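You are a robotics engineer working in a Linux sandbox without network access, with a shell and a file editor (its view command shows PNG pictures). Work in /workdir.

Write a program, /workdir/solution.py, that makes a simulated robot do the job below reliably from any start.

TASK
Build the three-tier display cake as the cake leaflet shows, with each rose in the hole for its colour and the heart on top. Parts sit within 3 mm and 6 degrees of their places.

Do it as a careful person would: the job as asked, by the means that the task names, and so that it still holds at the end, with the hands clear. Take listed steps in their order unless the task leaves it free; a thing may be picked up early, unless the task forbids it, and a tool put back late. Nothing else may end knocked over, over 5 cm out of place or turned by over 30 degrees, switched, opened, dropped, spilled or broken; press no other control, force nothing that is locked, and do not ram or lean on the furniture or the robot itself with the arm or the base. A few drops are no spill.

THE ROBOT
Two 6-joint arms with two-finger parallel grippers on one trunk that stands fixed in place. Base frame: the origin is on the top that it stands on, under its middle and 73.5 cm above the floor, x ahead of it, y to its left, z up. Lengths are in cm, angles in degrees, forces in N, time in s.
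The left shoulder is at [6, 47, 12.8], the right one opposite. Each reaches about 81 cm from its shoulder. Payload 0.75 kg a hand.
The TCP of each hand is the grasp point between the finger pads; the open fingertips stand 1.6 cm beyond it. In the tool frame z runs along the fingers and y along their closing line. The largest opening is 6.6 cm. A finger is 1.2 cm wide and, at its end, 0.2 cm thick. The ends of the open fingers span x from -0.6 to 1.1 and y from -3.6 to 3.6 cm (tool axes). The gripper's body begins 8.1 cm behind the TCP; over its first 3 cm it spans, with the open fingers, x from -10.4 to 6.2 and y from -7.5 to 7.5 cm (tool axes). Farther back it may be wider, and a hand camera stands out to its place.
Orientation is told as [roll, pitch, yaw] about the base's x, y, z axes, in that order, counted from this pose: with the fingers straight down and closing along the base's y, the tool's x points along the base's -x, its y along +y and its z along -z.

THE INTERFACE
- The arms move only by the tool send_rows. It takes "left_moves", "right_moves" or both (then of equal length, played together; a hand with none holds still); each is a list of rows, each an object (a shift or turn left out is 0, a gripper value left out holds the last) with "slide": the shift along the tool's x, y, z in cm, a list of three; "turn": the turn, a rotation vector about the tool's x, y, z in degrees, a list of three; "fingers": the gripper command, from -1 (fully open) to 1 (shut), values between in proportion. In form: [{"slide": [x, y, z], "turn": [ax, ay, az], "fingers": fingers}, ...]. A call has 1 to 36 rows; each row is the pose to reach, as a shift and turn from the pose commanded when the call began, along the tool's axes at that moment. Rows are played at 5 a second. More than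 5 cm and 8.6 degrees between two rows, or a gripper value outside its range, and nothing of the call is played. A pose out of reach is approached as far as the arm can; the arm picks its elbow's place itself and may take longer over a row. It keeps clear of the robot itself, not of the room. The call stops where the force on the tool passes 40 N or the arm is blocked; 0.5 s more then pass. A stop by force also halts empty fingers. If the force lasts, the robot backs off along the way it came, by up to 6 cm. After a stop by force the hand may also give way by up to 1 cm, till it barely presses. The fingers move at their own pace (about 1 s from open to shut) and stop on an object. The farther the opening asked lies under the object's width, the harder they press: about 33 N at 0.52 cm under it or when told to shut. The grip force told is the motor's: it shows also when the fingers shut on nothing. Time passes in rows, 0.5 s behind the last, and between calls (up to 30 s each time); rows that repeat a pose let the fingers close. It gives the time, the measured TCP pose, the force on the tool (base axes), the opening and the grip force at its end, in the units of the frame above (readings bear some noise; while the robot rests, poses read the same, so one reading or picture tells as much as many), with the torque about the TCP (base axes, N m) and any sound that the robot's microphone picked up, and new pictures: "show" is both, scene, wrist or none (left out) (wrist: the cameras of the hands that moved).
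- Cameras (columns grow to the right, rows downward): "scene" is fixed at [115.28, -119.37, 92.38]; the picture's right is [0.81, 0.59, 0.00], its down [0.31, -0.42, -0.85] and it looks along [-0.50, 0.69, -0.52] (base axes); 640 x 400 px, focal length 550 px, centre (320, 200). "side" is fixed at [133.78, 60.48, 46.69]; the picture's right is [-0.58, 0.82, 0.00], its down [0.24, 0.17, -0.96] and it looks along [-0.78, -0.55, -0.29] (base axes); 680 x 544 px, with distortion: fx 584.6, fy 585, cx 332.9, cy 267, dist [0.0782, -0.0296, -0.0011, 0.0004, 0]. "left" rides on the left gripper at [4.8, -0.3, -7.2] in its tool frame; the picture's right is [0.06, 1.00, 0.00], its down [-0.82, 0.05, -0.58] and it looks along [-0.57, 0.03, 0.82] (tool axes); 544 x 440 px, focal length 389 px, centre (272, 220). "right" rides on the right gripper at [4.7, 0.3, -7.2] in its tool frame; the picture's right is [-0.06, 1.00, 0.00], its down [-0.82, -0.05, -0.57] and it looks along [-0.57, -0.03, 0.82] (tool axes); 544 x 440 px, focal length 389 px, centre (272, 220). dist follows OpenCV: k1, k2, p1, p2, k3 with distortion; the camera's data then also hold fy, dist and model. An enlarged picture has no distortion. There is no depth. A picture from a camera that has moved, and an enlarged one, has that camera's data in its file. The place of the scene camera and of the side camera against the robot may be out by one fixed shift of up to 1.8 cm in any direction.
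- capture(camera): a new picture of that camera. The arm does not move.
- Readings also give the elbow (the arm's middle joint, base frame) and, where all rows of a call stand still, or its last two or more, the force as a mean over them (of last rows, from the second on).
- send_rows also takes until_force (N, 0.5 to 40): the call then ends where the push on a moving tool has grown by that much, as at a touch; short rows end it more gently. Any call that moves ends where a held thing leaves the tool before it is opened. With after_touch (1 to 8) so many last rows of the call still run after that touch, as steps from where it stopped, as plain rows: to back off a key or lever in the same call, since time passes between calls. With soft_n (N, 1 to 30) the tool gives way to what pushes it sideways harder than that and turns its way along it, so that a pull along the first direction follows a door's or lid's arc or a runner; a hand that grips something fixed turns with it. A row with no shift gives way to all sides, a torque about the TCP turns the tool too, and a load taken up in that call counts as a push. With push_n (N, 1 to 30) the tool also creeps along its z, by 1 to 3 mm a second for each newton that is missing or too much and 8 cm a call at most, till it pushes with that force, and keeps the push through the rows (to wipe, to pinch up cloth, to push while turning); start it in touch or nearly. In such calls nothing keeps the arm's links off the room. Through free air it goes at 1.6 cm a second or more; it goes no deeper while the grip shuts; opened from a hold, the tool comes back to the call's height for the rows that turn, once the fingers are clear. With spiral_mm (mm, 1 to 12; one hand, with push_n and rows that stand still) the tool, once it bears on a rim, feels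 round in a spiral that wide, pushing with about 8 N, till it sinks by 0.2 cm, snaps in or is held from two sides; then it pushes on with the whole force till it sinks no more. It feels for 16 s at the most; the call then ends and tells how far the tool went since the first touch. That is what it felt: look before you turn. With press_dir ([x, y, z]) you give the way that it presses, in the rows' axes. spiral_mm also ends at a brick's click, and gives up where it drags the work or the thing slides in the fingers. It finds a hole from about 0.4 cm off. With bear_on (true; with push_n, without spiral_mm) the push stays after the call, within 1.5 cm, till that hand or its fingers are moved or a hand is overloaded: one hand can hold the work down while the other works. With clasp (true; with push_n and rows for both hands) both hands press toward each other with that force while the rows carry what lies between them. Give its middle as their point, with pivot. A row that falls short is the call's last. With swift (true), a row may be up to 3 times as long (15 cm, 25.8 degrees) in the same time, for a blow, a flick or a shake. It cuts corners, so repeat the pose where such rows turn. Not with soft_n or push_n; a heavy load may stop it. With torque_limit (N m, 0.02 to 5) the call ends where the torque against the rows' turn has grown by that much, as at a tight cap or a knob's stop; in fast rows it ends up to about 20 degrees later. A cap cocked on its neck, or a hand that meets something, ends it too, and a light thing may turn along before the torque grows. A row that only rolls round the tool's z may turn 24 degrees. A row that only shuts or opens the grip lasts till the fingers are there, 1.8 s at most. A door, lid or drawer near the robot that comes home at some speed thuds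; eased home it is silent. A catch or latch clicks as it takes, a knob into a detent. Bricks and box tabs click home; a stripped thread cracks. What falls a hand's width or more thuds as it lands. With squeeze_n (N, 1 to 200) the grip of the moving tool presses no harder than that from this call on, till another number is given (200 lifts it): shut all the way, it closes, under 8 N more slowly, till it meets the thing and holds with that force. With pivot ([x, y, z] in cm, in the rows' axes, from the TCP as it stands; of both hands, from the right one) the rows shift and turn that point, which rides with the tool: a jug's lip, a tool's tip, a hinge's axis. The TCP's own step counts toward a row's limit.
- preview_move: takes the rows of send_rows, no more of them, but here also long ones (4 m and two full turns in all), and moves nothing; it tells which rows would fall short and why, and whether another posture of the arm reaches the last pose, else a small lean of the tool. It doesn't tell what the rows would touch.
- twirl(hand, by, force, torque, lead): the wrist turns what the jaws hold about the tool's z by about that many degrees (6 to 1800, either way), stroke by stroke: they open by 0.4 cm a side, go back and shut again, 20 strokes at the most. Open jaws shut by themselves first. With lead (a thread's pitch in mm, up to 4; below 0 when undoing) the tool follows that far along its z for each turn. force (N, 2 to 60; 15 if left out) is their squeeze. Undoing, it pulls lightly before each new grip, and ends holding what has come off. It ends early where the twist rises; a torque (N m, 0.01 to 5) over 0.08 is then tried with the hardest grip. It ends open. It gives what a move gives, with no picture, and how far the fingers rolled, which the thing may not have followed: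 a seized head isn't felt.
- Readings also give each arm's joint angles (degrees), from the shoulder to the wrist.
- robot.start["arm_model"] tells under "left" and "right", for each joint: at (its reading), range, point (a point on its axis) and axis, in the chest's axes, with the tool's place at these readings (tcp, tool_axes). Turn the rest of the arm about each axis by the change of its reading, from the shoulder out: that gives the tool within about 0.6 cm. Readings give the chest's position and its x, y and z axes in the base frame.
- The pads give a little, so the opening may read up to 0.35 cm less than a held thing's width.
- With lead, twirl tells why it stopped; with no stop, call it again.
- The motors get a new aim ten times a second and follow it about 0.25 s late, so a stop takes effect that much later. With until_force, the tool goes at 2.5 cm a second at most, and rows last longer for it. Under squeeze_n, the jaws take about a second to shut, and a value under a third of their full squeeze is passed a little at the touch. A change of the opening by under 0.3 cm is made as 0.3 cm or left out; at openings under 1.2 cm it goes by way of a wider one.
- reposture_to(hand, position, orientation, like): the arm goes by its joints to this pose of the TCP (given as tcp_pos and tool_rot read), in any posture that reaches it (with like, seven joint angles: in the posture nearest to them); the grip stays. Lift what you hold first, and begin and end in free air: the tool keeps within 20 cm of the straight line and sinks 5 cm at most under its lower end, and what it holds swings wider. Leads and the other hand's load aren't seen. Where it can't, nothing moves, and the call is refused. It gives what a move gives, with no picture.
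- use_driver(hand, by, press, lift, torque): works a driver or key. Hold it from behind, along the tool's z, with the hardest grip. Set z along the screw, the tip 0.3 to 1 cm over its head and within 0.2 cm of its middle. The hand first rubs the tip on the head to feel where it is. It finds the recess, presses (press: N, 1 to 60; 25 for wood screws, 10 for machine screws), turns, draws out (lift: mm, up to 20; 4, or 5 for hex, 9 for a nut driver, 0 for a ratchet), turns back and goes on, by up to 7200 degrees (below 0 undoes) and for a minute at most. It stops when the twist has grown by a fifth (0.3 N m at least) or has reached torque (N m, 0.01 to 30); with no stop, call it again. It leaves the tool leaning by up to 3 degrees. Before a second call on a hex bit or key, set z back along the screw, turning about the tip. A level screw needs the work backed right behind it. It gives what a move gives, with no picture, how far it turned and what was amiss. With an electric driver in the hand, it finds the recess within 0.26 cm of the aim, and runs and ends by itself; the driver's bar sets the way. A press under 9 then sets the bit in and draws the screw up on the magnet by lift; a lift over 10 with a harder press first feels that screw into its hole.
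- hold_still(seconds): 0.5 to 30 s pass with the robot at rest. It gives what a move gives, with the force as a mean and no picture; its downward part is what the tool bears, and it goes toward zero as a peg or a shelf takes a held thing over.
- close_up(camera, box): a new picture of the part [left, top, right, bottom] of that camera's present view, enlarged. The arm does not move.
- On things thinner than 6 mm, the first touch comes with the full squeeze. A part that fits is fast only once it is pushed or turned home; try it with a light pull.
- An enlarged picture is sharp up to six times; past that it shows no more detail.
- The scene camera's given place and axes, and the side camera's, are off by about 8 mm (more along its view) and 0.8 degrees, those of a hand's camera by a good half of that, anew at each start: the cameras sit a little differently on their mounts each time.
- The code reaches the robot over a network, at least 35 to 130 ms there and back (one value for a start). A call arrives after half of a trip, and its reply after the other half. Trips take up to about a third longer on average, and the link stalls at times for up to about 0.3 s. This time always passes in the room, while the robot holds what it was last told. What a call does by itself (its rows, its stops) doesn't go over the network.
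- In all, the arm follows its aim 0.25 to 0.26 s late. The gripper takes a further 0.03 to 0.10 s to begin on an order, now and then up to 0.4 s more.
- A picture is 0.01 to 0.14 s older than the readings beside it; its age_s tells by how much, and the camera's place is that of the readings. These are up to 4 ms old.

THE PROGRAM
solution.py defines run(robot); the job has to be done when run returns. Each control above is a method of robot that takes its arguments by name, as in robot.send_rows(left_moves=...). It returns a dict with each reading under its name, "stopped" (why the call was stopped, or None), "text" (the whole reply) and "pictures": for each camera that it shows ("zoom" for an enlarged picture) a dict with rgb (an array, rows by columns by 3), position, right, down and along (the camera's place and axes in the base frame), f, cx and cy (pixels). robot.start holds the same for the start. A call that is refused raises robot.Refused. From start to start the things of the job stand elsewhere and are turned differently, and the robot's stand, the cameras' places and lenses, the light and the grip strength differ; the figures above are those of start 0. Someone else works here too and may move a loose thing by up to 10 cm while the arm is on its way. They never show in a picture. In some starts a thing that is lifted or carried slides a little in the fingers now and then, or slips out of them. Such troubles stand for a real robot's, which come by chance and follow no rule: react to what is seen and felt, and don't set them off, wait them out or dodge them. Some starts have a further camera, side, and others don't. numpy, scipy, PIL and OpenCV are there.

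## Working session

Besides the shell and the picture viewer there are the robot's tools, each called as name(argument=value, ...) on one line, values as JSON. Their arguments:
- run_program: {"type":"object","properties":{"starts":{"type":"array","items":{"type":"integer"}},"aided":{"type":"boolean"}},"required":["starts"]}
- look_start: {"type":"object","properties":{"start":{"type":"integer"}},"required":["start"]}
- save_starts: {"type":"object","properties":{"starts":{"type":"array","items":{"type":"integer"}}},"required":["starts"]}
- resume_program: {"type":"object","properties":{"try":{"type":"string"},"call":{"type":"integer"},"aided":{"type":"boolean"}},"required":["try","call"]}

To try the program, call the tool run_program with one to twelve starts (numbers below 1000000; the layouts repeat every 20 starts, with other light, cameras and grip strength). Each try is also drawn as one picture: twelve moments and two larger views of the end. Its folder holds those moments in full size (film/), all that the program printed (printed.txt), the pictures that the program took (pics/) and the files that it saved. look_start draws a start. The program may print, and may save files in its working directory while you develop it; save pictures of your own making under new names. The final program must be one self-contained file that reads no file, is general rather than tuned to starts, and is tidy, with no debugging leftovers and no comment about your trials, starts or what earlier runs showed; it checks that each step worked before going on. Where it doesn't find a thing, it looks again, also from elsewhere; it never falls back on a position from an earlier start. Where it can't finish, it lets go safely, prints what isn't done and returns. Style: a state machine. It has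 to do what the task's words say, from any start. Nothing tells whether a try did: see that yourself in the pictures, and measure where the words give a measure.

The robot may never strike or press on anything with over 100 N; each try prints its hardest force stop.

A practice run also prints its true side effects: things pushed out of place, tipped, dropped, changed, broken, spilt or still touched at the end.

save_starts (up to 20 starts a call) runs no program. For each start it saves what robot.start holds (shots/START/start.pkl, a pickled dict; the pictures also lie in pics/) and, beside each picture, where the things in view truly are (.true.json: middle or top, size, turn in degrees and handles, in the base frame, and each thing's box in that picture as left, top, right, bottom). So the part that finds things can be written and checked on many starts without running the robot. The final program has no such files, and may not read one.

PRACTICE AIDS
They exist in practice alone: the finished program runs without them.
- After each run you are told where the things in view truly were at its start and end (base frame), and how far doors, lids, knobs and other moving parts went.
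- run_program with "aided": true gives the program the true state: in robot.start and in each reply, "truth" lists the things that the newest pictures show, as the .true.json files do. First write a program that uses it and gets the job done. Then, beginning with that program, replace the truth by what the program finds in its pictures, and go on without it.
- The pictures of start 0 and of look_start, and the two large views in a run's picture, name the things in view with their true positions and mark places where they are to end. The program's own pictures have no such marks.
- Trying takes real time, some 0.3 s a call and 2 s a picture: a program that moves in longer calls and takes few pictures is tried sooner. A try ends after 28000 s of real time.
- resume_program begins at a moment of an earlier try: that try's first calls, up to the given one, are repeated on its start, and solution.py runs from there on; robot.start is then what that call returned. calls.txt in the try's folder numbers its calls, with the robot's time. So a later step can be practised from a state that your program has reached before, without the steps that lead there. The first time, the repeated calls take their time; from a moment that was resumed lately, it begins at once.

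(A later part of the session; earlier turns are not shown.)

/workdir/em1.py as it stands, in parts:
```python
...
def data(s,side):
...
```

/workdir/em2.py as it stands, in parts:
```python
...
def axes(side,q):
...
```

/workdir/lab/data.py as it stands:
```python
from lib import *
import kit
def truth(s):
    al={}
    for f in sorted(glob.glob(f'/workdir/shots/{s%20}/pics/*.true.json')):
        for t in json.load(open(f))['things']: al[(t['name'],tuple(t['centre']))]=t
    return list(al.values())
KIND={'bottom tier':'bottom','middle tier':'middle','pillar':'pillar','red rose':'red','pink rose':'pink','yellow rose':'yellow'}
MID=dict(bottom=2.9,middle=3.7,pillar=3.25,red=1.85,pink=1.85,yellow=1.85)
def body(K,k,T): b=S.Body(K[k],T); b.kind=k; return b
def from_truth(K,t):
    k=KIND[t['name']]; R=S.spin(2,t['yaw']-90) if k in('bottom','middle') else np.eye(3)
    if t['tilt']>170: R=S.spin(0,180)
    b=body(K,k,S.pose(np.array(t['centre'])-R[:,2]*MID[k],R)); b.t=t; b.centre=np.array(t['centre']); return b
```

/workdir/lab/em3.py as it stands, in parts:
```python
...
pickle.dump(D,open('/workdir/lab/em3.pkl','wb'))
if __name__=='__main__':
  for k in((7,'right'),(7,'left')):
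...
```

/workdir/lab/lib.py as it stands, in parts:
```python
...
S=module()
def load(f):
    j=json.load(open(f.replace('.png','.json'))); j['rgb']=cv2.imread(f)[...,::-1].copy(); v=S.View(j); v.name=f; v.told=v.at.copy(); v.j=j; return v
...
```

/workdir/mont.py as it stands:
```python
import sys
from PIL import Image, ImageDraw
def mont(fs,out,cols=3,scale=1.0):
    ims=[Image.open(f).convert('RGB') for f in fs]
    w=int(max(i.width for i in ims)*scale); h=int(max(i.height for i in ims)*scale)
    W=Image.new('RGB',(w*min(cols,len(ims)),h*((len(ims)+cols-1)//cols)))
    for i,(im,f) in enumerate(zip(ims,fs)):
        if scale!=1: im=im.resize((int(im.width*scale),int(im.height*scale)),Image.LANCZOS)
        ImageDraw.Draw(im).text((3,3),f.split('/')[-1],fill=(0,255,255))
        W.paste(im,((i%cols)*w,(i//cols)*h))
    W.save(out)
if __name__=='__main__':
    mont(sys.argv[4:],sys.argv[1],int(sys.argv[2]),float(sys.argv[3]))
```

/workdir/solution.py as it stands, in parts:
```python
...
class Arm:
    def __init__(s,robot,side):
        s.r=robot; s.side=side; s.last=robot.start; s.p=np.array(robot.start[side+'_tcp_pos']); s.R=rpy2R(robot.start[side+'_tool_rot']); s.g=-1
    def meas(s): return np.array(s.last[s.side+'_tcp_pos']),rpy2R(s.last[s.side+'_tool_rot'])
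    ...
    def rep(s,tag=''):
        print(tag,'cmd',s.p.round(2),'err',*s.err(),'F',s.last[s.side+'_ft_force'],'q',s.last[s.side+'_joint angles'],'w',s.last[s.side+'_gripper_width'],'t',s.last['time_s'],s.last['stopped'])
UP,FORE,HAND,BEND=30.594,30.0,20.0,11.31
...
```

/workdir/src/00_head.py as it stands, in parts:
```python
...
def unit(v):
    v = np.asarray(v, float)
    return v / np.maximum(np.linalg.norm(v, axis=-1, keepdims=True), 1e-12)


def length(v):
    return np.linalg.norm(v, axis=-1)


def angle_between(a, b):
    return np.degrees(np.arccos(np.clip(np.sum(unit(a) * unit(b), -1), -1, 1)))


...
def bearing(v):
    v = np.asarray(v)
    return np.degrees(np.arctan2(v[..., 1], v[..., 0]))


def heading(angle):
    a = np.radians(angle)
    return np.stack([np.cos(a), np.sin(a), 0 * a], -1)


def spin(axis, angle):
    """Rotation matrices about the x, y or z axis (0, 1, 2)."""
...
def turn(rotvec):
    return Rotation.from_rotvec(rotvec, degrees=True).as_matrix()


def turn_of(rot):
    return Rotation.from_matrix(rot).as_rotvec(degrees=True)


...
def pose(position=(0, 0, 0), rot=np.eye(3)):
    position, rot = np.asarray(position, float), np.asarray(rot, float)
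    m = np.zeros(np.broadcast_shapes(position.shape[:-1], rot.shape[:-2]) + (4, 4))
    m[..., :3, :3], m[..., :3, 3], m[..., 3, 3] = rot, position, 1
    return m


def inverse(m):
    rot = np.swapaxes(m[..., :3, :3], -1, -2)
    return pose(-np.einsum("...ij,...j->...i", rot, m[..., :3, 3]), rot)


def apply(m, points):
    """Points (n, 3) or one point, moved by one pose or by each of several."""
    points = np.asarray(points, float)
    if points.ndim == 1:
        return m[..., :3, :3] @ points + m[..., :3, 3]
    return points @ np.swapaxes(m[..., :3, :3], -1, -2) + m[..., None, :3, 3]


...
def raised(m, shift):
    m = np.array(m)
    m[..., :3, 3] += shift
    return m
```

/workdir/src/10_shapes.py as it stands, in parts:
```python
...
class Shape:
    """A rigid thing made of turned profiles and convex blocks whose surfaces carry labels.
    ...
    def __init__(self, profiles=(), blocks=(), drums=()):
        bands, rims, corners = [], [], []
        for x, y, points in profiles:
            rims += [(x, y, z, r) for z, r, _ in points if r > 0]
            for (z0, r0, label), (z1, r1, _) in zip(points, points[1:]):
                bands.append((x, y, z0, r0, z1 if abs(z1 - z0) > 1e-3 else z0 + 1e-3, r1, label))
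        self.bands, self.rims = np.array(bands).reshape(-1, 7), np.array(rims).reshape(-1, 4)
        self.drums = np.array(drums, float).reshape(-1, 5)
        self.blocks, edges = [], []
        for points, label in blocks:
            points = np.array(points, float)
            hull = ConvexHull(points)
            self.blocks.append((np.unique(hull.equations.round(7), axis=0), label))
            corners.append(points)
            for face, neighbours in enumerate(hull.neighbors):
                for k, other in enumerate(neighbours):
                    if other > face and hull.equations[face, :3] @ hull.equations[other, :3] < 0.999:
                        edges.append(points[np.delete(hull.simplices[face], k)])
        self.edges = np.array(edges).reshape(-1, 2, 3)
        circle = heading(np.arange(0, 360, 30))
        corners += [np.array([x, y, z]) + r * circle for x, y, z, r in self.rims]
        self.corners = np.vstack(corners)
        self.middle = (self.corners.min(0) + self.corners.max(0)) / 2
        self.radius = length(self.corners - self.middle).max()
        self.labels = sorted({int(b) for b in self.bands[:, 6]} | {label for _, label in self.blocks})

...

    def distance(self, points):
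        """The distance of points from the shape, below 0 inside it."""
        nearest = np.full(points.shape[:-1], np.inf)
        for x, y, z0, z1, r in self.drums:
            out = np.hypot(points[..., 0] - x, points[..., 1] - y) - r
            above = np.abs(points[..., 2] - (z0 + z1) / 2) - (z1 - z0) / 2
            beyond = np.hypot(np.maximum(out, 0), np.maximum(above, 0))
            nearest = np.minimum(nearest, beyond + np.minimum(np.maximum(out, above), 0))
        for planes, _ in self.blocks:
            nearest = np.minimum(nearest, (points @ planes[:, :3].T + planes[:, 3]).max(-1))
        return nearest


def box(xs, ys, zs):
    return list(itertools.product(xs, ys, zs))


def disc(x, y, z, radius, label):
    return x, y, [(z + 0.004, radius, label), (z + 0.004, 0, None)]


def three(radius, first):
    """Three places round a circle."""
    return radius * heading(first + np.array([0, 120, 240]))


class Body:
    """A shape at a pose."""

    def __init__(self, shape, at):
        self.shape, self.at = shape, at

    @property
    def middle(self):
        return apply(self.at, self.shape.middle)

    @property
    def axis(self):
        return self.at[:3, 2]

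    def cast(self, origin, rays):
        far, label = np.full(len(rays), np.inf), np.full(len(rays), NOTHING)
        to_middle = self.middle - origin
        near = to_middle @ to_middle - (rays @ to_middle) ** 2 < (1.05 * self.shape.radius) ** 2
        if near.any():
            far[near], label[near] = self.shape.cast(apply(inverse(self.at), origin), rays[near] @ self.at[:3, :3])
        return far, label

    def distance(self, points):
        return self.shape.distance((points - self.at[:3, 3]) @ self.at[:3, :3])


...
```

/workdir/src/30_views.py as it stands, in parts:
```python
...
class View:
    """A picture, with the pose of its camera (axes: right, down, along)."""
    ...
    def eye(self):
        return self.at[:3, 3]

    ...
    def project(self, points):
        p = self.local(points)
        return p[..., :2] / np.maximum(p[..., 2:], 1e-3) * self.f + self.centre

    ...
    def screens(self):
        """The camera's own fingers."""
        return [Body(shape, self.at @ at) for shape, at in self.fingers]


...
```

```bash
cd /workdir && cat > lab/kit_template.txt <<'E'

# ---------------------------------------------------------------------------------------------- the kit
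# Every part has its origin at its lowest point as it stands in the cake, and its z axis upward.

BOARD_TOP = 1.2
RACKS = [  # x, y, half width, half length, top, radius of the bores, their offsets along y
    (<ax>, <-ry>, <pw>, <pl>, <pz>, <pb>, (<-pitch>, 0, <pitch>)),
    (<bx>, <-ry>, <pw>, <pl>, <pz>, <pb>, (<-pitch>, 0, <pitch>)),
    (<cx>, <-ry>, <rw>, <rl>, <rz>, <rb>, (<-pitch>, 0, <pitch>)),
    (<dx>, <-ry>, <rw>, <rl>, <rz>, <rb>, (<-pitch>, 0, <pitch>)),
    (<ex>, <ey>, <rw>, <rl>, <rz>, <rb>, (<-pitch>, 0, <pitch>)),
    (<fx>, <fy>, <fw>, <fw>, <fz>, <rb>, (0,))]
MAT_X, MAT_Y = (<mx0>, <mx1>), (<-my>, <my1>)
TIER_TOP = {"bottom": <b_top>, "middle": <m_top>, "top": <t_top>}
KNOB_TOP = {"middle": <m_knob>, "top": <t_knob>}
HOLES = {  # the holes in a tier for each kind of part
    "bottom": {"pillar": three(<b_pil>, 180), "red": three(<b_rose>, 180), "pink": three(<b_rose>, 0)},
    "middle": {"pillar": three(<m_pil>, 180), "yellow": three(<m_rose>, 0)},
    "top": {}}
RINGS = {"pillar": (<sock>, SOCKET), "red": (<ring>, RED_RING), "pink": (<ring>, PINK_RING), "yellow": (<ring>, YELLOW_RING)}


def board_shape():
    rim = np.array([<-bw>, <bw>])
    blocks = [(box(MAT_X + rim, MAT_Y + rim, (0, BOARD_TOP - 0.01)), OTHER),
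              (box(MAT_X, MAT_Y, (BOARD_TOP - 0.01, BOARD_TOP)), MAT)]
    bores = []
    for x, y, wide, long, top, radius, offsets in RACKS:
        blocks.append((box((x - wide, x + wide), (y - long, y + long), (BOARD_TOP, top)), RACK))
        bores += [disc(x, y + offset, top, radius, BORE) for offset in offsets]
    return Shape(bores, blocks)


def leaflet_shape():
    sheet = [(x + d, y, z) for x, z in ((0, 0), (<l_x>, <l_z>)) for d in (0, -0.3) for y in (<-l_w>, <l_w>)]
    return Shape(blocks=[(sheet, LEAFLET), (box((<l_d>, 0), (<-l_w>, <l_w>), (0, 0.1)), LEAFLET)])


def tier_shape(name, icing, plate, plate_top, ribbon_top, below=None):
    top, under = TIER_TOP[name], <footz> if below else 0
    profiles = [(0, 0, [
        (under, 0, PLATE), (under, plate - (0.25 if below else 0), PLATE), (plate_top - 0.1, plate, PLATE),
        (plate_top, plate, PLATE), (plate_top, icing + <bead>, TRIM), (plate_top + 0.3, icing + <bead>, TRIM),
        (plate_top + 0.45, icing + 0.02, TRIM), (ribbon_top, icing + 0.02, ICING), (top - <round>, icing, ICING),
        (top - <round*.29>, icing - <round*.29>, ICING), (top, icing - <round>, ICING), (top, 0, None)])]
    drums = [(0, 0, under, plate_top + 0.3, plate), (0, 0, plate_top, top, icing)]
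    for kind, holes in HOLES[name].items():
        profiles += [disc(x, y, top, *RINGS[kind]) for x, y, _ in holes]
    if below:
        knob = KNOB_TOP[name]
        profiles += [(0, 0, [(top, <knob>, KNOB), (knob, <knob>, KNOB), (knob, 0, None)]), disc(0, 0, knob, <kb>, BORE)]
        profiles += [(x, y, [(0, 0, FOOT), (0, <foot0>, FOOT), (under, <foot>, None)]) for x, y, _ in HOLES[below]["pillar"]]
        drums += [(0, 0, top, knob, <knob>)] + [(x, y, 0, under, <foot>) for x, y, _ in HOLES[below]["pillar"]]
    return Shape(profiles, drums=drums)


def pillar_shape():
    return Shape([(0, 0, [
        (0, 0, SPIGOT), (0, <p_r0>, SPIGOT), (<p_z1>, <p_r1>, SPIGOT), (<p_z2>, <p_r1>, PILLAR), (<p_z2>, <p_rc>, PILLAR),
        (<p_z3>, <p_rc>, PILLAR), (<p_z4>, <p_r4>, PILLAR), (<p_z5>, <p_r5>, PILLAR), (<p_z6>, <p_rc>, PILLAR), (<p_z7>, <p_rc>, PILLAR),
        (<p_z7>, <p_r7>, CAP), (<p_z8>, <p_r7>, CAP), (<p_z9>, <p_r9>, CAP), (<p_z9>, 0, None)])],
        drums=[(0, 0, 0, 6.5, 0.55), (0, 0, 1.8, 5.75, 0.97)])


def rose_shape(colour):
    return Shape([(0, 0, [
        (0, 0, STEM), (0, <r_r0>, STEM), (<r_z1>, <r_r1>, STEM), (<r_z2>, <r_r1>, STEM), (<r_z2>, <r_r2>, STEM),
        (<r_z3>, <r_r3>, colour), (2.35, <r_r4>, colour), (3.05, <r_r5>, colour), (<r_z6>, <r_r6>, colour), (<r_z7>, 0.4, colour),
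        (<r_z7>, 0, None)])], drums=[(0, 0, 0, 1.7, 0.3), (0, 0, 1.65, 3.7, 0.75), (0, 0, 2.0, 3.35, 1.3)])


def heart_shape():
    lobe = (<h_cx>, <h_cz>, 0) + <h_r> * heading(np.arange(-25, 151, 25))
    half = [(-0.1, <h_z0>), (0.1, <h_z0>), (<h_bx>, <h_bz>), *lobe[:, :2]]
    pin = [(0, 0, PIN), (0, 0.12, PIN), (0.4, <h_r1>, PIN), (<h_z2>, <h_r1>, PIN), (<h_z2>, <h_r2>, PIN), (<h_z3>, <h_r2>, PIN),
           (<h_z4>, <h_r4>, PIN), (<h_z4>, 0, None)]
    halves = [([(x, side * y, z) for y, z in half for x in (<-h_t>, <h_t>)], HEART) for side in (1, -1)]
    return Shape([(0, 0, pin)], halves, [(0, 0, 0, 1.8, 0.3), (0, 0, 1.8, 2.7, 0.7)])


def finger_shape(side):
    """A finger in the tool's axes, as it stands when the gripper is shut."""
    wedge = box((<f_b>, <f_a>), (0, side * <f_t>), (1.6,)) + box((<f_xb>, <f_xa>), (side * <f_in>, side * <f_out>), (-4.55,))
    section = (<g_x>, <g_z>, 0) + <g_r> * heading(np.array([-100, -60, -20, 10, 35, 60, 100, 180]))
    return Shape(blocks=[(wedge, FINGER), ([(x, side * y, z) for x, z, _ in section for y in (<g_y>, 4)], FINGER)])


SHAPES = {
    "board": board_shape(), "leaflet": leaflet_shape(), "pillar": pillar_shape(), "heart": heart_shape(),
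    "bottom": tier_shape("bottom", <b_ice>, <b_plate>, <b_pz>, <b_rib>),
    "middle": tier_shape("middle", <m_ice>, <m_plate>, <m_pz>, <m_rib>, below="bottom"),
    "top": tier_shape("top", <t_ice>, <t_plate>, <m_pz>, <t_rib>, below="middle"),
    "red": rose_shape(RED), "pink": rose_shape(PINK), "yellow": rose_shape(YELLOW),
    "finger+": finger_shape(1), "finger-": finger_shape(-1)}
E
cat > lab/kit.py <<'E'
import re,json,numpy as np
P=json.load(open('/workdir/lab/kit.json'))
T=open('/workdir/lab/kit_template.txt').read()
def text(P,digits=None):
    def f(m):
        x=float(eval(m.group(1),{},{k:v for k,v in P.items()}))
        return repr(x) if digits is None else '%g'%round(x,digits)
    return re.sub(r'<([-a-z_0-9*.]+)>',f,T)
def build(S,P,which=None):
    g=dict(S.__dict__); exec(text(P),g); return g['SHAPES']
if __name__=='__main__': open('/workdir/src/20_kit.py','w').write(text(P,2))
E
python3 - <<'E'
import json
P=json.load(open('/workdir/lab/kit.json')); P.update(bead=.28,h_r1=.28); json.dump(P,open('/workdir/lab/kit.json','w'))
s=open('/workdir/src/10_shapes.py').read()
a=s.index("    def distance(self, points):\n        \"\"\"The distance"); b=s.index("def box(")
s=s[:a]+'''    def distance(self, points, within):
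        """The distance of points from the shape, below 0 inside it.  Beyond `within` it is only a lower bound."""
        result = length(np.maximum(np.abs(points - self.middle) - self.half, 0))
        near = result < within
        points = points[near]
        nearest = np.full(len(points), np.inf)
        for x, y, z0, z1, r in self.drums:
            out = np.hypot(points[:, 0] - x, points[:, 1] - y) - r
            above = np.abs(points[:, 2] - (z0 + z1) / 2) - (z1 - z0) / 2
            beyond = np.hypot(np.maximum(out, 0), np.maximum(above, 0))
            nearest = np.minimum(nearest, beyond + np.minimum(np.maximum(out, above), 0))
        for planes, _ in self.blocks:
            nearest = np.minimum(nearest, (planes[:, :3] @ points.T + planes[:, 3:]).max(0))
        result[near] = nearest
        return result


'''+s[b:]
s=s.replace("""        self.radius = length(""","""        self.half = np.ptp(self.corners, axis=0) / 2
        self.radius = length(""")
s=s.replace('''    """A shape at a pose."""

    def __init__(self, shape, at):
        self.shape, self.at = shape, at
''','''    """A thing of some kind at a pose."""

    def __init__(self, kind, at):
        self.kind, self.shape, self.at = kind, SHAPES[kind], at
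''')
s=s.replace('''    def distance(self, points):
        return self.shape.distance((points - self.at[:3, 3]) @ self.at[:3, :3])''','''    def distance(self, points, within=np.inf):
        return self.shape.distance((points - self.at[:3, 3]) @ self.at[:3, :3], within)''')
open('/workdir/src/10_shapes.py','w').write(s)
s=open('/workdir/src/30_views.py').read()
s=s.replace("[Body(shape, self.at @ at) for shape, at in self.fingers]","[Body(kind, self.at @ at) for kind, at in self.fingers]")
open('/workdir/src/30_views.py','w').write(s)
s=open('/workdir/lab/data.py').read()
s=s.replace("def body(K,k,T): b=S.Body(K[k],T); b.kind=k; return b","def body(K,k,T): b=S.Body(k,T); b.shape=K[k]; return b")
open('/workdir/lab/data.py','w').write(s)
E
python3 lab/kit.py
cat > src/50_reach.py <<'E'

# ---------------------------------------------------------------------------------------------- reach and clearance

SHOULDERS = {"left": np.array([6.0, 47.0, 12.8]), "right": np.array([6.0, -47.0, 12.8])}
UPPER_ARM, FOREARM, WRIST_TO_TCP, ELBOW_BEND = 30.594, 30.0, 20.0, 11.31
JOINT_LOW, JOINT_HIGH = np.array([-130, -90, 19, -170, 7, -170]), np.array([130, 68, 165, 170, 123, 170])
JOINT_RESERVE = np.array([5, 3, 9, 8, 6, 8])
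FINGERS_DOWN = np.diag([-1.0, 1.0, -1.0])
CAMERA_IN_TOOL, CAMERA_LOOKS = np.array([4.75, 0, -7.2]), unit([-0.57, 0, 0.82])
FULL_OPENING = 6.6


def links(shoulder, q):
    """The elbow, the wrist and the tool's pose for joint angles."""
    q = np.moveaxis(np.asarray(q, float), -1, 0)
    waist = spin(2, q[0])
    forearm = waist @ spin(1, q[1] + q[2])
    rot = forearm @ spin(2, q[3]) @ spin(1, q[4]) @ spin(2, q[5])
    elbow = shoulder + UPPER_ARM * (waist @ spin(1, q[1] + ELBOW_BEND))[..., 2]
    wrist = elbow + FOREARM * forearm[..., 2]
    return elbow, wrist, pose(wrist + WRIST_TO_TCP * rot[..., 2], rot)


def joints_for(shoulder, tool):
    """The joint angles for tool poses; beyond its reach the arm comes out straight."""
    w = tool[..., :3, 3] - WRIST_TO_TCP * tool[..., :3, 2] - shoulder
    far = np.clip(length(w), 1, UPPER_ARM + FOREARM - 1e-6)
    bend = np.degrees(np.arccos((far ** 2 - UPPER_ARM ** 2 - FOREARM ** 2) / (2 * UPPER_ARM * FOREARM)))
    lean = np.degrees(np.arctan2(length(w[..., :2]), w[..., 2])
                      - np.arccos((far ** 2 + UPPER_ARM ** 2 - FOREARM ** 2) / (2 * UPPER_ARM * far)))
    m = np.swapaxes(spin(2, bearing(w)) @ spin(1, lean + bend), -1, -2) @ tool[..., :3, :3]
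    return np.stack([bearing(w), lean - ELBOW_BEND, bend + ELBOW_BEND, bearing(m[..., 2]), angle_between(m[..., 2], UP),
                     bearing(m[..., 2, :] * [-1, 1, 1])], -1)


def spare_travel(q):
    """How far the joints are from their limits, in units of the reserve that a plan should keep."""
    return (np.minimum(q - JOINT_LOW, JOINT_HIGH - q) / JOINT_RESERVE).min(-1)


def tool_rot(azimuth, tilt, roll=0.0):
    """The fingers lean from straight down toward an azimuth; with no roll the camera is under the hand."""
    return spin(2, azimuth) @ spin(1, -np.asarray(tilt)) @ FINGERS_DOWN @ spin(2, roll)


def finger_balls(opening):
    """Balls (x, y, z, radius in the tool's axes) that cover the two fingers."""
    balls = []
    for back in (0, 0.5, 1.1, 1.8, 2.7, 3.7, 4.8, 6.0):
        xs = np.linspace(-0.18 - 0.13 * back, 0.67 + 0.37 * back, 3)
        ys = (0.05,) if back == 0 else (0.05 + 0.07 * back, 0.1 + 0.3 * back)
        balls += [(x, side * (opening / 2 + y), 1.55 - back, 0.05) for x in xs for y in ys for side in (1, -1)]
    return np.array(balls)


def palm_balls(opening):
    """Balls that cover the rest of the hand."""
    balls = [(x, side * (opening / 2 + y), z, 1.2) for x, z in ((2.2, -5.7), (0, -5.9), (1, -7.6)) for y in (1.6, 3.0)
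             for side in (1, -1)]
    balls += [(x, y, -9.7, 1.9) for x in (-0.7, 1.0) for y in np.linspace(-6, 6, 7)]
    balls += [(5.2, 0, -8.0, 1.3), (4.0, 0, -10.0, 1.2), (-5.0, 0, -13.0, 2.2)]
    balls += [(x, y, z, 1.4) for x, z in ((-9.3, -11.0), (-7.9, -10.0), (-6.6, -9.1), (-7.4, -12.5)) for y in (-1.1, 1.1)]
    return np.array(balls + [(0, 0, z, 3.8) for z in (-13.5, -16.5, -20)])


def body_balls(kind):
    """Balls that cover a part, in its own axes."""
    shape = SHAPES[kind]
    balls = []
    for x, y, z0, z1, r in shape.drums:
        if r < 1.5:
            inset = min(r, (z1 - z0) / 2)
            balls += [(x, y, z, r) for z in np.linspace(z0 + inset, z1 - inset, int((z1 - z0) / r) + 1)]
        else:
            balls += [(*(r * out[:2]), z, 0.1) for out in heading(np.arange(0, 360, 15)) for z in (z0, z1)]
    if shape.blocks:
        balls += [(*corner, 0.05) for corner in shape.edges[::3, 0]]
    return np.array(balls)


def moved_balls(at, balls):
    points = apply(at, balls[:, :3])
    return np.concatenate([points, np.broadcast_to(balls[:, 3:], points.shape[:-1] + (1,))], -1)


def clearance(balls, bodies, enough=3.0):
    """For each set of balls the least gap to the table, the arms' bases and the bodies, up to `enough`."""
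    points, radii = balls[..., :3], balls[..., 3]
    least = points[..., 2] - radii
    for shoulder in SHOULDERS.values():
        out = length(points[..., :2] - shoulder[:2])
        least = np.minimum(least, np.maximum(out - 11, points[..., 2] - 18) - radii)
    least = np.minimum(least.min(-1), enough)
    middles = (points.max(-2) + points.min(-2)) / 2
    spans = (length(points - middles[..., None, :]) + radii).max(-1)
    for body in bodies:
        near = (length(middles - body.middle) - spans - body.shape.radius < least) & (least > -0.3)
        if near.any():
            gaps = body.distance(points[near], enough + radii[near]) - radii[near]
            least[near] = np.minimum(least[near], gaps.min(-1))
    return least
E
cat > src/60_arm.py <<'E'

# ---------------------------------------------------------------------------------------------- the arms

FRICTION_LAG = np.array([0.30, 0.62, 0.40, 0.15, 0.17, 0.30])  # how far each joint trails its aim when it moves


class Interrupted(Exception):
    """A move ended early, or what was to be done can't go on as planned."""


class Arm:
    """One arm.  `q` are the joints as read, `aim` the joints as commanded, `tool` is where the hand truly is."""

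    def __init__(self, robot, side):
        self.robot, self.side, self.shoulder = robot, side, SHOULDERS[side]
        self.misreading = Misreading(self.shoulder)
        self.held = None
        self.note(robot.start)
        self.aim, self.aim_known = self.q - self.sag(self.q), False
        self.opening_asked = FULL_OPENING

    def note(self, reply):
        rot = Rotation.from_euler("xyz", reply[self.side + "_tool_rot"], degrees=True).as_matrix() @ FINGERS_DOWN
        self.q = joints_for(self.shoulder, pose(reply[self.side + "_tcp_pos"], rot))
        self.opening = reply[self.side + "_gripper_width"]
        self.force = np.array(reply[self.side + "_ft_force"])
        return reply

    @property
    def tool(self):
        return self.tool_at(self.q)

    def tool_at(self, q):
        return self.misreading.true_pose(q)

    def joints_for(self, tool):
        q = joints_for(self.shoulder, tool)
        for _ in range(2):
            error = self.misreading.at(q)
            q = joints_for(self.shoulder, pose(tool[..., :3, 3] - error[..., :3], turn(-error[..., 3:]) @ tool[..., :3, :3]))
        return q

    def balls(self, q, opening):
        """Balls that cover the hand and the forearm at these joints."""
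        elbow, wrist, _ = links(self.shoulder, q)
        along = wrist[..., None, :] + (elbow - wrist)[..., None, :] * np.linspace(0.15, 1, 7)[:, None]
        forearm = np.concatenate([along, np.full(along.shape[:-1] + (1,), 3.8)], -1)
        return np.concatenate([moved_balls(self.tool_at(q), palm_balls(opening)), forearm], -2)

    def sag(self, q):
        """How far the joints give under the arm's weight."""
        upper, fore = np.sin(np.radians([q[1] + ELBOW_BEND, q[1] + q[2]]))
        out, sideways, _ = spin(2, -q[0]) @ links(self.shoulder, q)[2][:3, 2]
        return np.array([0, 0.6 + upper - 0.2 * out, 0.55 + 0.3 * out, -0.55 * sideways * fore, 0.05, 0])

    def take_known_aim(self, tool):
        """Goes to a pose by the joints, which also tells what pose later rows are counted from."""
        self.aim = joints_for(self.shoulder, tool)
        orientation = Rotation.from_matrix(tool[:3, :3] @ FINGERS_DOWN).as_euler("xyz", degrees=True)
        sign = -1 if self.side == "left" else 1
        like = np.insert(self.aim * [sign, 1, 1, sign, 1, sign], 2, 0)
        self.note(self.robot.reposture_to(hand=self.side, position=tool[:3, 3].tolist(), orientation=orientation.tolist(),
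                                          like=like.tolist()))
        self.aim_known = True

    def send(self, aims, pace=1.0, rest=0, **options):
        """Plays joint aims as rows; a pace under 1 makes the rows shorter."""
        rows = []
        for start, end in zip([self.aim] + list(aims), aims):
            tools = links(self.shoulder, np.linspace(start, end, 9))[2]
            way = length(np.diff(tools[:, :3, 3], axis=0)).max() * 8 / 4.2
            swing = length(turn_of(np.swapaxes(tools[:-1, :3, :3], 1, 2) @ tools[1:, :3, :3])).max() * 8 / 8.0
            count = int(max(way, swing, np.abs(end - start).max() / 12) / pace) + 1
            rows += list(np.linspace(start, end, count + 1)[1:])
        rows += [rows[-1]] * rest
        show = options.pop("show", "none")
        while rows:
            now, rows = rows[:22], rows[22:]
            steps = inverse(links(self.shoulder, self.aim)[2]) @ links(self.shoulder, now)[2]
            fingers = float(np.clip(1 - 2 * self.opening_asked / FULL_OPENING, -1, 1))
            moves = [{"slide": s[:3, 3].tolist(), "turn": turn_of(s[:3, :3]).tolist(), "fingers": fingers} for s in steps]
            reply = self.note(self.robot.send_rows(**{self.side + "_moves": moves}, show="none" if rows else show, **options))
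            self.aim = now[-1]
            if reply["stopped"]:
                self.aim, self.aim_known = self.q - self.sag(self.q), False
                raise Interrupted(f"the {self.side} arm was stopped: {reply['stopped']}")
        return reply

    def follow(self, path, **options):
        """Moves through joint angles, aiming ahead for the joints' weight and friction."""
        aims = [end - self.sag(end) + FRICTION_LAG * np.clip((end - start) / 0.3, -1, 1)
                for start, end in zip([self.q] + list(path), path)]
        return self.send(aims, **options)

    def gaps(self, q, bodies, opening, enough):
        """The least gap of the arm, and of what it holds, to the bodies at each set of joints."""
        tools = self.tool_at(q)
        balls = [self.balls(q, opening), moved_balls(tools, finger_balls(opening)[::3])]
        if self.held:
            balls.append(moved_balls(tools @ self.held.in_hand, body_balls(self.held.kind)))
        return clearance(np.concatenate(balls, -2), [body for body in bodies if body is not self.held], enough)

    def route(self, goal, bodies, margin=2.5):
        """Joint angles that lead clear of the bodies to the goal, or None."""
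        opening = max(self.opening, self.opening_asked)
        ends = np.array([self.q, goal])
        end_places, end_gaps = self.tool_at(ends)[:, :3, 3], self.gaps(ends, bodies, opening, margin)

        def is_free(start, end):
            q = np.linspace(start, end, int(np.abs((end - start) * [1, 1, 0.8, 0.4, 0.4, 0.25]).max() / 1.5) + 3)
            tools = self.tool_at(q)
            needed = (end_gaps - 0.15 + 0.3 * length(tools[:, None, :3, 3] - end_places)).min(1)
            if self.held and self.held.kind in KNOB_TOP and angle_between((tools @ self.held.in_hand)[:, :3, 2], UP).max() > 35:
                return False
            return (self.gaps(q, bodies, opening, margin) >= np.minimum(needed, margin - 0.01)).all()

        if is_free(*ends):
            return [goal]
        lifted = []
        for q, other in (ends, ends[::-1]):
            tool = self.tool_at(q)
            inward = -heading(q[0])
            options = self.joints_for(np.array([raised(tool, rise * UP + back * inward) for rise, back in (
                (3, 0), (6, 0), (6, 3), (10, 2), (15, 5), (21, 8), (28, 12))]))
            lifted.append([q] + [option for option in options if spare_travel(option) > 0 and is_free(q, option)])
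        paths = [[a, b] for a in lifted[0] for b in lifted[1]]
        paths += [[a, (a + b) / 2 + np.array([0, -up, 0, 0, 0, 0]), b] for a, b in paths for up in (10, 25)]
        paths += [[a, np.array([0.0, *((a + b) / 2)[1:]]) - [0, 15, 0, 0, 0, 0], b] for a, *_, b in paths[::3]]
        for path in sorted(paths, key=lambda p: np.abs(np.diff([self.q, *p, goal], axis=0)).max(1).sum()):
            if all(is_free(a, b) for a, b in zip(path, path[1:])):
                path = [self.q, *path, goal]
                return [b for a, b in zip(path, path[1:]) if np.abs(a - b).max() > 1e-6]
        return None
E
cat > src/55_misreading.py <<'E'

class Misreading:
    def __init__(self, shoulder):
        self.shoulder = shoulder

    def at(self, q):
        return np.zeros(np.shape(q))

    def true_pose(self, q):
        return links(self.shoulder, q)[2]
E
cat > exp/rec.py <<'E'

import pickle, time, traceback
LOG=[]
class Recorder:
    def __init__(s,robot): s.robot=robot; s.start=robot.start; s.Refused=robot.Refused; s.n=0; s.keep('start',{},robot.start)
    def keep(s,name,k,r):
        d={a:b for a,b in r.items() if a not in('pictures',)}
        d['pictures']={c:{a:b for a,b in p.items() if a!='rgb'} for c,p in r.get('pictures',{}).items()}
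        d.update(call=name,args=k,n=s.n,cpu=time.process_time()); LOG.append(d)
    def __getattr__(s,name):
        def f(**k):
            s.n+=1; r=getattr(s.robot,name)(**k); s.keep(name,k,r); return r
        return f
def save(): pickle.dump(LOG,open('log.pkl','wb'))
E
cat > exp/collect.py <<'E'

KIND={'bottom tier':'bottom','middle tier':'middle','pillar':'pillar','red rose':'red','pink rose':'pink','yellow rose':'yellow'}
def main(robot):
    seed=int(abs(robot.start['pictures']['scene']['position'][0])*1000); rng=np.random.default_rng(seed)
    arms={s:Arm(robot,s) for s in('left','right')}
    for s,a in arms.items():
        m=1 if s=='left' else -1
        a.take_known_aim(pose([38,40*m,30],tool_rot(-15*m,0)))
    r=robot.capture(camera='scene'); T=r['truth']; T=T['things'] if isinstance(T,dict) else T
    SHAPES['slab']=Shape(blocks=[(box((22,72),(3,50),(0,8.6)),OTHER)]); SHAPES['mat']=Shape(blocks=[(box((31,70),(-41,41),(0,3.3)),OTHER)])
    SHAPES['lump']=Shape(blocks=[(box((-3,3),(-3,3),(-5,3.4)),OTHER)]); SHAPES['wall']=Shape(blocks=[([(x,y,z) for x,z in((0,0),(32,0),(19,28),(0,28)) for y in(-23,29)],OTHER)])
    B=[Body(k,np.eye(4)) for k in('slab','mat','wall')]; targets=[]
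    for t in T:
        k=KIND[t['name']]; c=np.array(t['centre']); targets.append(c)
        B.append(Body('bottom',pose(c-[0,0,2.9])) if k=='bottom' else Body('lump',pose(c)))
        if k=='bottom': cake=c
        if k=='middle': mid=c
    def zoom(name,P,half):
        c=robot.start['pictures'][name]; v=View(c); u,w=v.project(np.array(P,float)); h=min(half*v.f/length(P-v.eye),v.size[1]/2-1); k=h*v.size[0]/v.size[1]
        u=np.clip(u,k,v.size[0]-k); w=np.clip(w,h,v.size[1]-h); robot.close_up(camera=name,box=[int(u-k),int(w-h),int(u+k),int(w+h)])
    for y in(-27,0,27): zoom('scene',[47,y,2],17)
    if 'side' in robot.start['pictures']:
        for P,h in(([47,-25,2],18),([47,25,2],18),(mid,9),(targets[rng.integers(len(targets))],9)): zoom('side',P,h)
    for s,a in arms.items():
        m=1 if s=='left' else -1; mine=[c for c in targets if c[1]*m>-9]
        if s=='left': mine+=[np.array(p) for p in([36,35,4],[58,28,2],[52,30,2],[60,15,2],mid,mid)]
        a.follow([a.joints_for(pose([45,47*m,22],tool_rot(0,5)))])
        for w in(.8,2.2,4.2): a.opening_asked=w; a.send([a.aim],rest=5,show='wrist')
        for n in range(21):
            N=3000
            if n<8: tg=np.array([rng.uniform(38,58),m*rng.uniform(8,36),2.]); far=rng.uniform(22,38); el=rng.uniform(45,90,N)
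            elif n<11: tg=(cake if n==8 or s=='right' else mid)+rng.normal(0,2,3)+[0,0,3]; far=rng.uniform(13,26); el=rng.uniform(3,60,N)
            else: tg=mine[rng.integers(len(mine))]; far=rng.uniform(11,22); el=rng.uniform(3,rng.choice([30,45,80]),N)
            az=rng.uniform(-180,180,N); eye=tg+far*rng.uniform(1,1.25,(N,1))*(heading(az)*np.cos(np.radians(el))[:,None]+np.sin(np.radians(el))[:,None]*UP)
            look=unit(unit(tg-eye)+rng.normal(0,.13,(N,3))); roll=np.where(rng.random(N)<.7,rng.normal(0,25,N),rng.uniform(-180,180,N))
            R=tool_rot(bearing(look),angle_between(look,-UP),roll)@spin(1,35)
            tools=pose(eye-R@CAMERA_IN_TOOL,R); Q=a.joints_for(tools)
            ok=(spare_travel(Q)>1)&(tools[:,1,3]*m>-6)&(tools[:,0,3]<72)&(np.abs(tools[:,1,3])<58)&(np.abs(Q[:,3])<120); Q=Q[ok][:300]
            if not len(Q): continue
            a.opening_asked=float(rng.choice([6.6,6.6,4.5,3.5,2.5,1.5]))
            Q=Q[a.gaps(Q,B,6.6,3.)>2.][:6]
            for q in sorted(Q,key=lambda q:np.abs(q-a.q).max()):
                path=a.route(q,B,3.)
                if path is None: continue
                a.follow(path,rest=2,show='wrist')
                if n in(9,13,17): zoom('scene',tg+[0,0,3],rng.uniform(7,12))
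                break
        a.opening_asked=6.6
        a.follow(a.route(a.joints_for(pose([30,58*m,30],tool_rot(15*m,0))),B,3.))
    robot.capture(camera='scene')
def run(robot):
    try: main(Recorder(robot))
    except Exception: traceback.print_exc()
    save(); print('cpu',time.process_time(),'calls',len(LOG))
E
cat src/[0-6]*.py exp/rec.py exp/collect.py > solution.py; python3 -c "import solution"
```

```text
(no output)
```

run_program(starts=[0,1], aided=true)

```text
start 0: the program ran to its end; ended at 114 s after 61 calls; force stops 0; side effects: none; picture: runs/009_start0/film.png
truly, at the start (base frame, cm): bottom tier middle [47.0, -0.9, 4.1], turned 69.0 degrees; pillar middle [46.7, -30.8, 3.6], turned -113.0 degrees; pillar middle [57.9, -20.6, 3.0], turned -26.0 degrees; pillar middle [45.2, -41.9, 1.0], turned 5.0 degrees; pillar middle [46.4, -26.6, 3.3], turned -16.0 degrees; pillar middle [52.2, -23.6, 4.5], turned 88.0 degrees; red rose middle [62.5, -24.6, 3.0], turned -82.0 degrees; red rose middle [50.7, -36.1, 1.8], turned -91.0 degrees; middle tier middle [38.5, 22.5, 4.9], turned 90.0 degrees; red rose middle [56.1, 24.4, 3.0], turned -63.0 degrees; pink rose middle [51.8, -32.1, 2.3], turned -61.0 degrees; pink rose middle [30.2, -25.4, 1.8], turned 66.0 degrees; pillar middle [62.8, -16.6, 2.2], turned -129.0 degrees; pink rose middle [64.9, 11.4, 1.8], turned -11.0 degrees; yellow rose middle [46.3, -18.6, 3.0], turned -103.0 degrees; yellow rose middle [57.4, -27.9, 3.0], turned -76.0 degrees
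truly, at the end (base frame, cm): bottom tier middle [47.0, -0.9, 4.1], turned 69.0 degrees; pillar middle [46.7, -30.8, 3.6], turned -113.0 degrees; pillar middle [57.9, -20.6, 3.0], turned -26.0 degrees; pillar middle [45.2, -41.9, 1.0], turned 5.0 degrees; pillar middle [46.4, -26.6, 3.3], turned -16.0 degrees; pillar middle [52.2, -23.6, 4.5], turned 88.0 degrees; red rose middle [62.5, -24.6, 3.0], turned -82.0 degrees; red rose middle [50.7, -36.1, 1.8], turned -91.0 degrees; middle tier middle [38.5, 22.5, 4.9], turned 90.0 degrees; red rose middle [56.1, 24.4, 3.0], turned -63.0 degrees; pink rose middle [51.8, -32.1, 2.3], turned -61.0 degrees; pink rose middle [30.2, -25.4, 1.8], turned 66.0 degrees; pillar middle [62.8, -16.6, 2.2], turned -129.0 degrees; pink rose middle [64.9, 11.4, 1.8], turned -11.0 degrees; yellow rose middle [46.3, -18.6, 3.0], turned -103.0 degrees; yellow rose middle [57.4, -27.9, 3.0], turned -76.0 degrees
cpu 2.792390947 calls 62

start 1: the program ran to its end; ended at 126 s after 63 calls; force stops 0; side effects: none; picture: runs/009_start1/film.png
truly, at the start (base frame, cm): bottom tier middle [42.5, -2.5, 4.1], turned 90.0 degrees; pillar middle [52.9, -17.3, 4.5], turned 60.0 degrees; pillar middle [62.7, -16.3, 4.5], turned 25.0 degrees; pillar middle [28.5, -26.5, 1.4], turned 91.0 degrees; pillar middle [30.3, -31.1, 3.3], turned -85.0 degrees; pillar middle [41.2, -20.2, 4.5], turned 64.0 degrees; red rose middle [62.3, -50.4, 1.1], turned -16.0 degrees; red rose middle [55.9, -10.5, 3.0], turned -107.0 degrees; middle tier middle [38.5, 17.5, 4.9], turned 90.0 degrees; red rose middle [49.3, 11.6, 3.0], turned -99.0 degrees; pink rose middle [63.8, -21.3, 3.0], turned 47.0 degrees; pink rose middle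 [63.6, -7.0, 3.0], turned 115.0 degrees; pillar middle [60.5, -36.3, 4.5], turned 42.0 degrees; pink rose middle [57.4, 28.8, 3.0], turned -10.0 degrees; yellow rose middle [56.6, 5.1, 3.0], turned 12.0 degrees; yellow rose middle [64.5, -11.5, 1.8], turned -172.0 degrees
truly, at the end (base frame, cm): bottom tier middle [42.5, -2.5, 4.1], turned 90.0 degrees; pillar middle [52.9, -17.3, 4.5], turned 60.0 degrees; pillar middle [62.7, -16.3, 4.5], turned 25.0 degrees; pillar middle [28.5, -26.5, 1.4], turned 91.0 degrees; pillar middle [30.3, -31.1, 3.3], turned -85.0 degrees; pillar middle [41.2, -20.2, 4.5], turned 64.0 degrees; red rose middle [62.3, -50.4, 1.1], turned -16.0 degrees; red rose middle [55.9, -10.5, 3.0], turned -107.0 degrees; middle tier middle [38.5, 17.5, 4.9], turned 90.0 degrees; red rose middle [49.3, 11.6, 3.0], turned -99.0 degrees; pink rose middle [63.8, -21.3, 3.0], turned 47.0 degrees; pink rose middle [63.6, -7.0, 3.0], turned 115.0 degrees; pillar middle [60.5, -36.3, 4.5], turned 42.0 degrees; pink rose middle [57.4, 28.8, 3.0], turned -10.0 degrees; yellow rose middle [56.6, 5.1, 3.0], turned 12.0 degrees; yellow rose middle [64.5, -11.5, 1.8], turned -172.0 degrees
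cpu 2.962794927 calls 64
```

```bash
cd /workdir && python3 mont.py v/a.png 8 0.4 $(ls runs/009_start1/pics/*.png | tail -n +5 | head -56)
```

```text
(no output)
```

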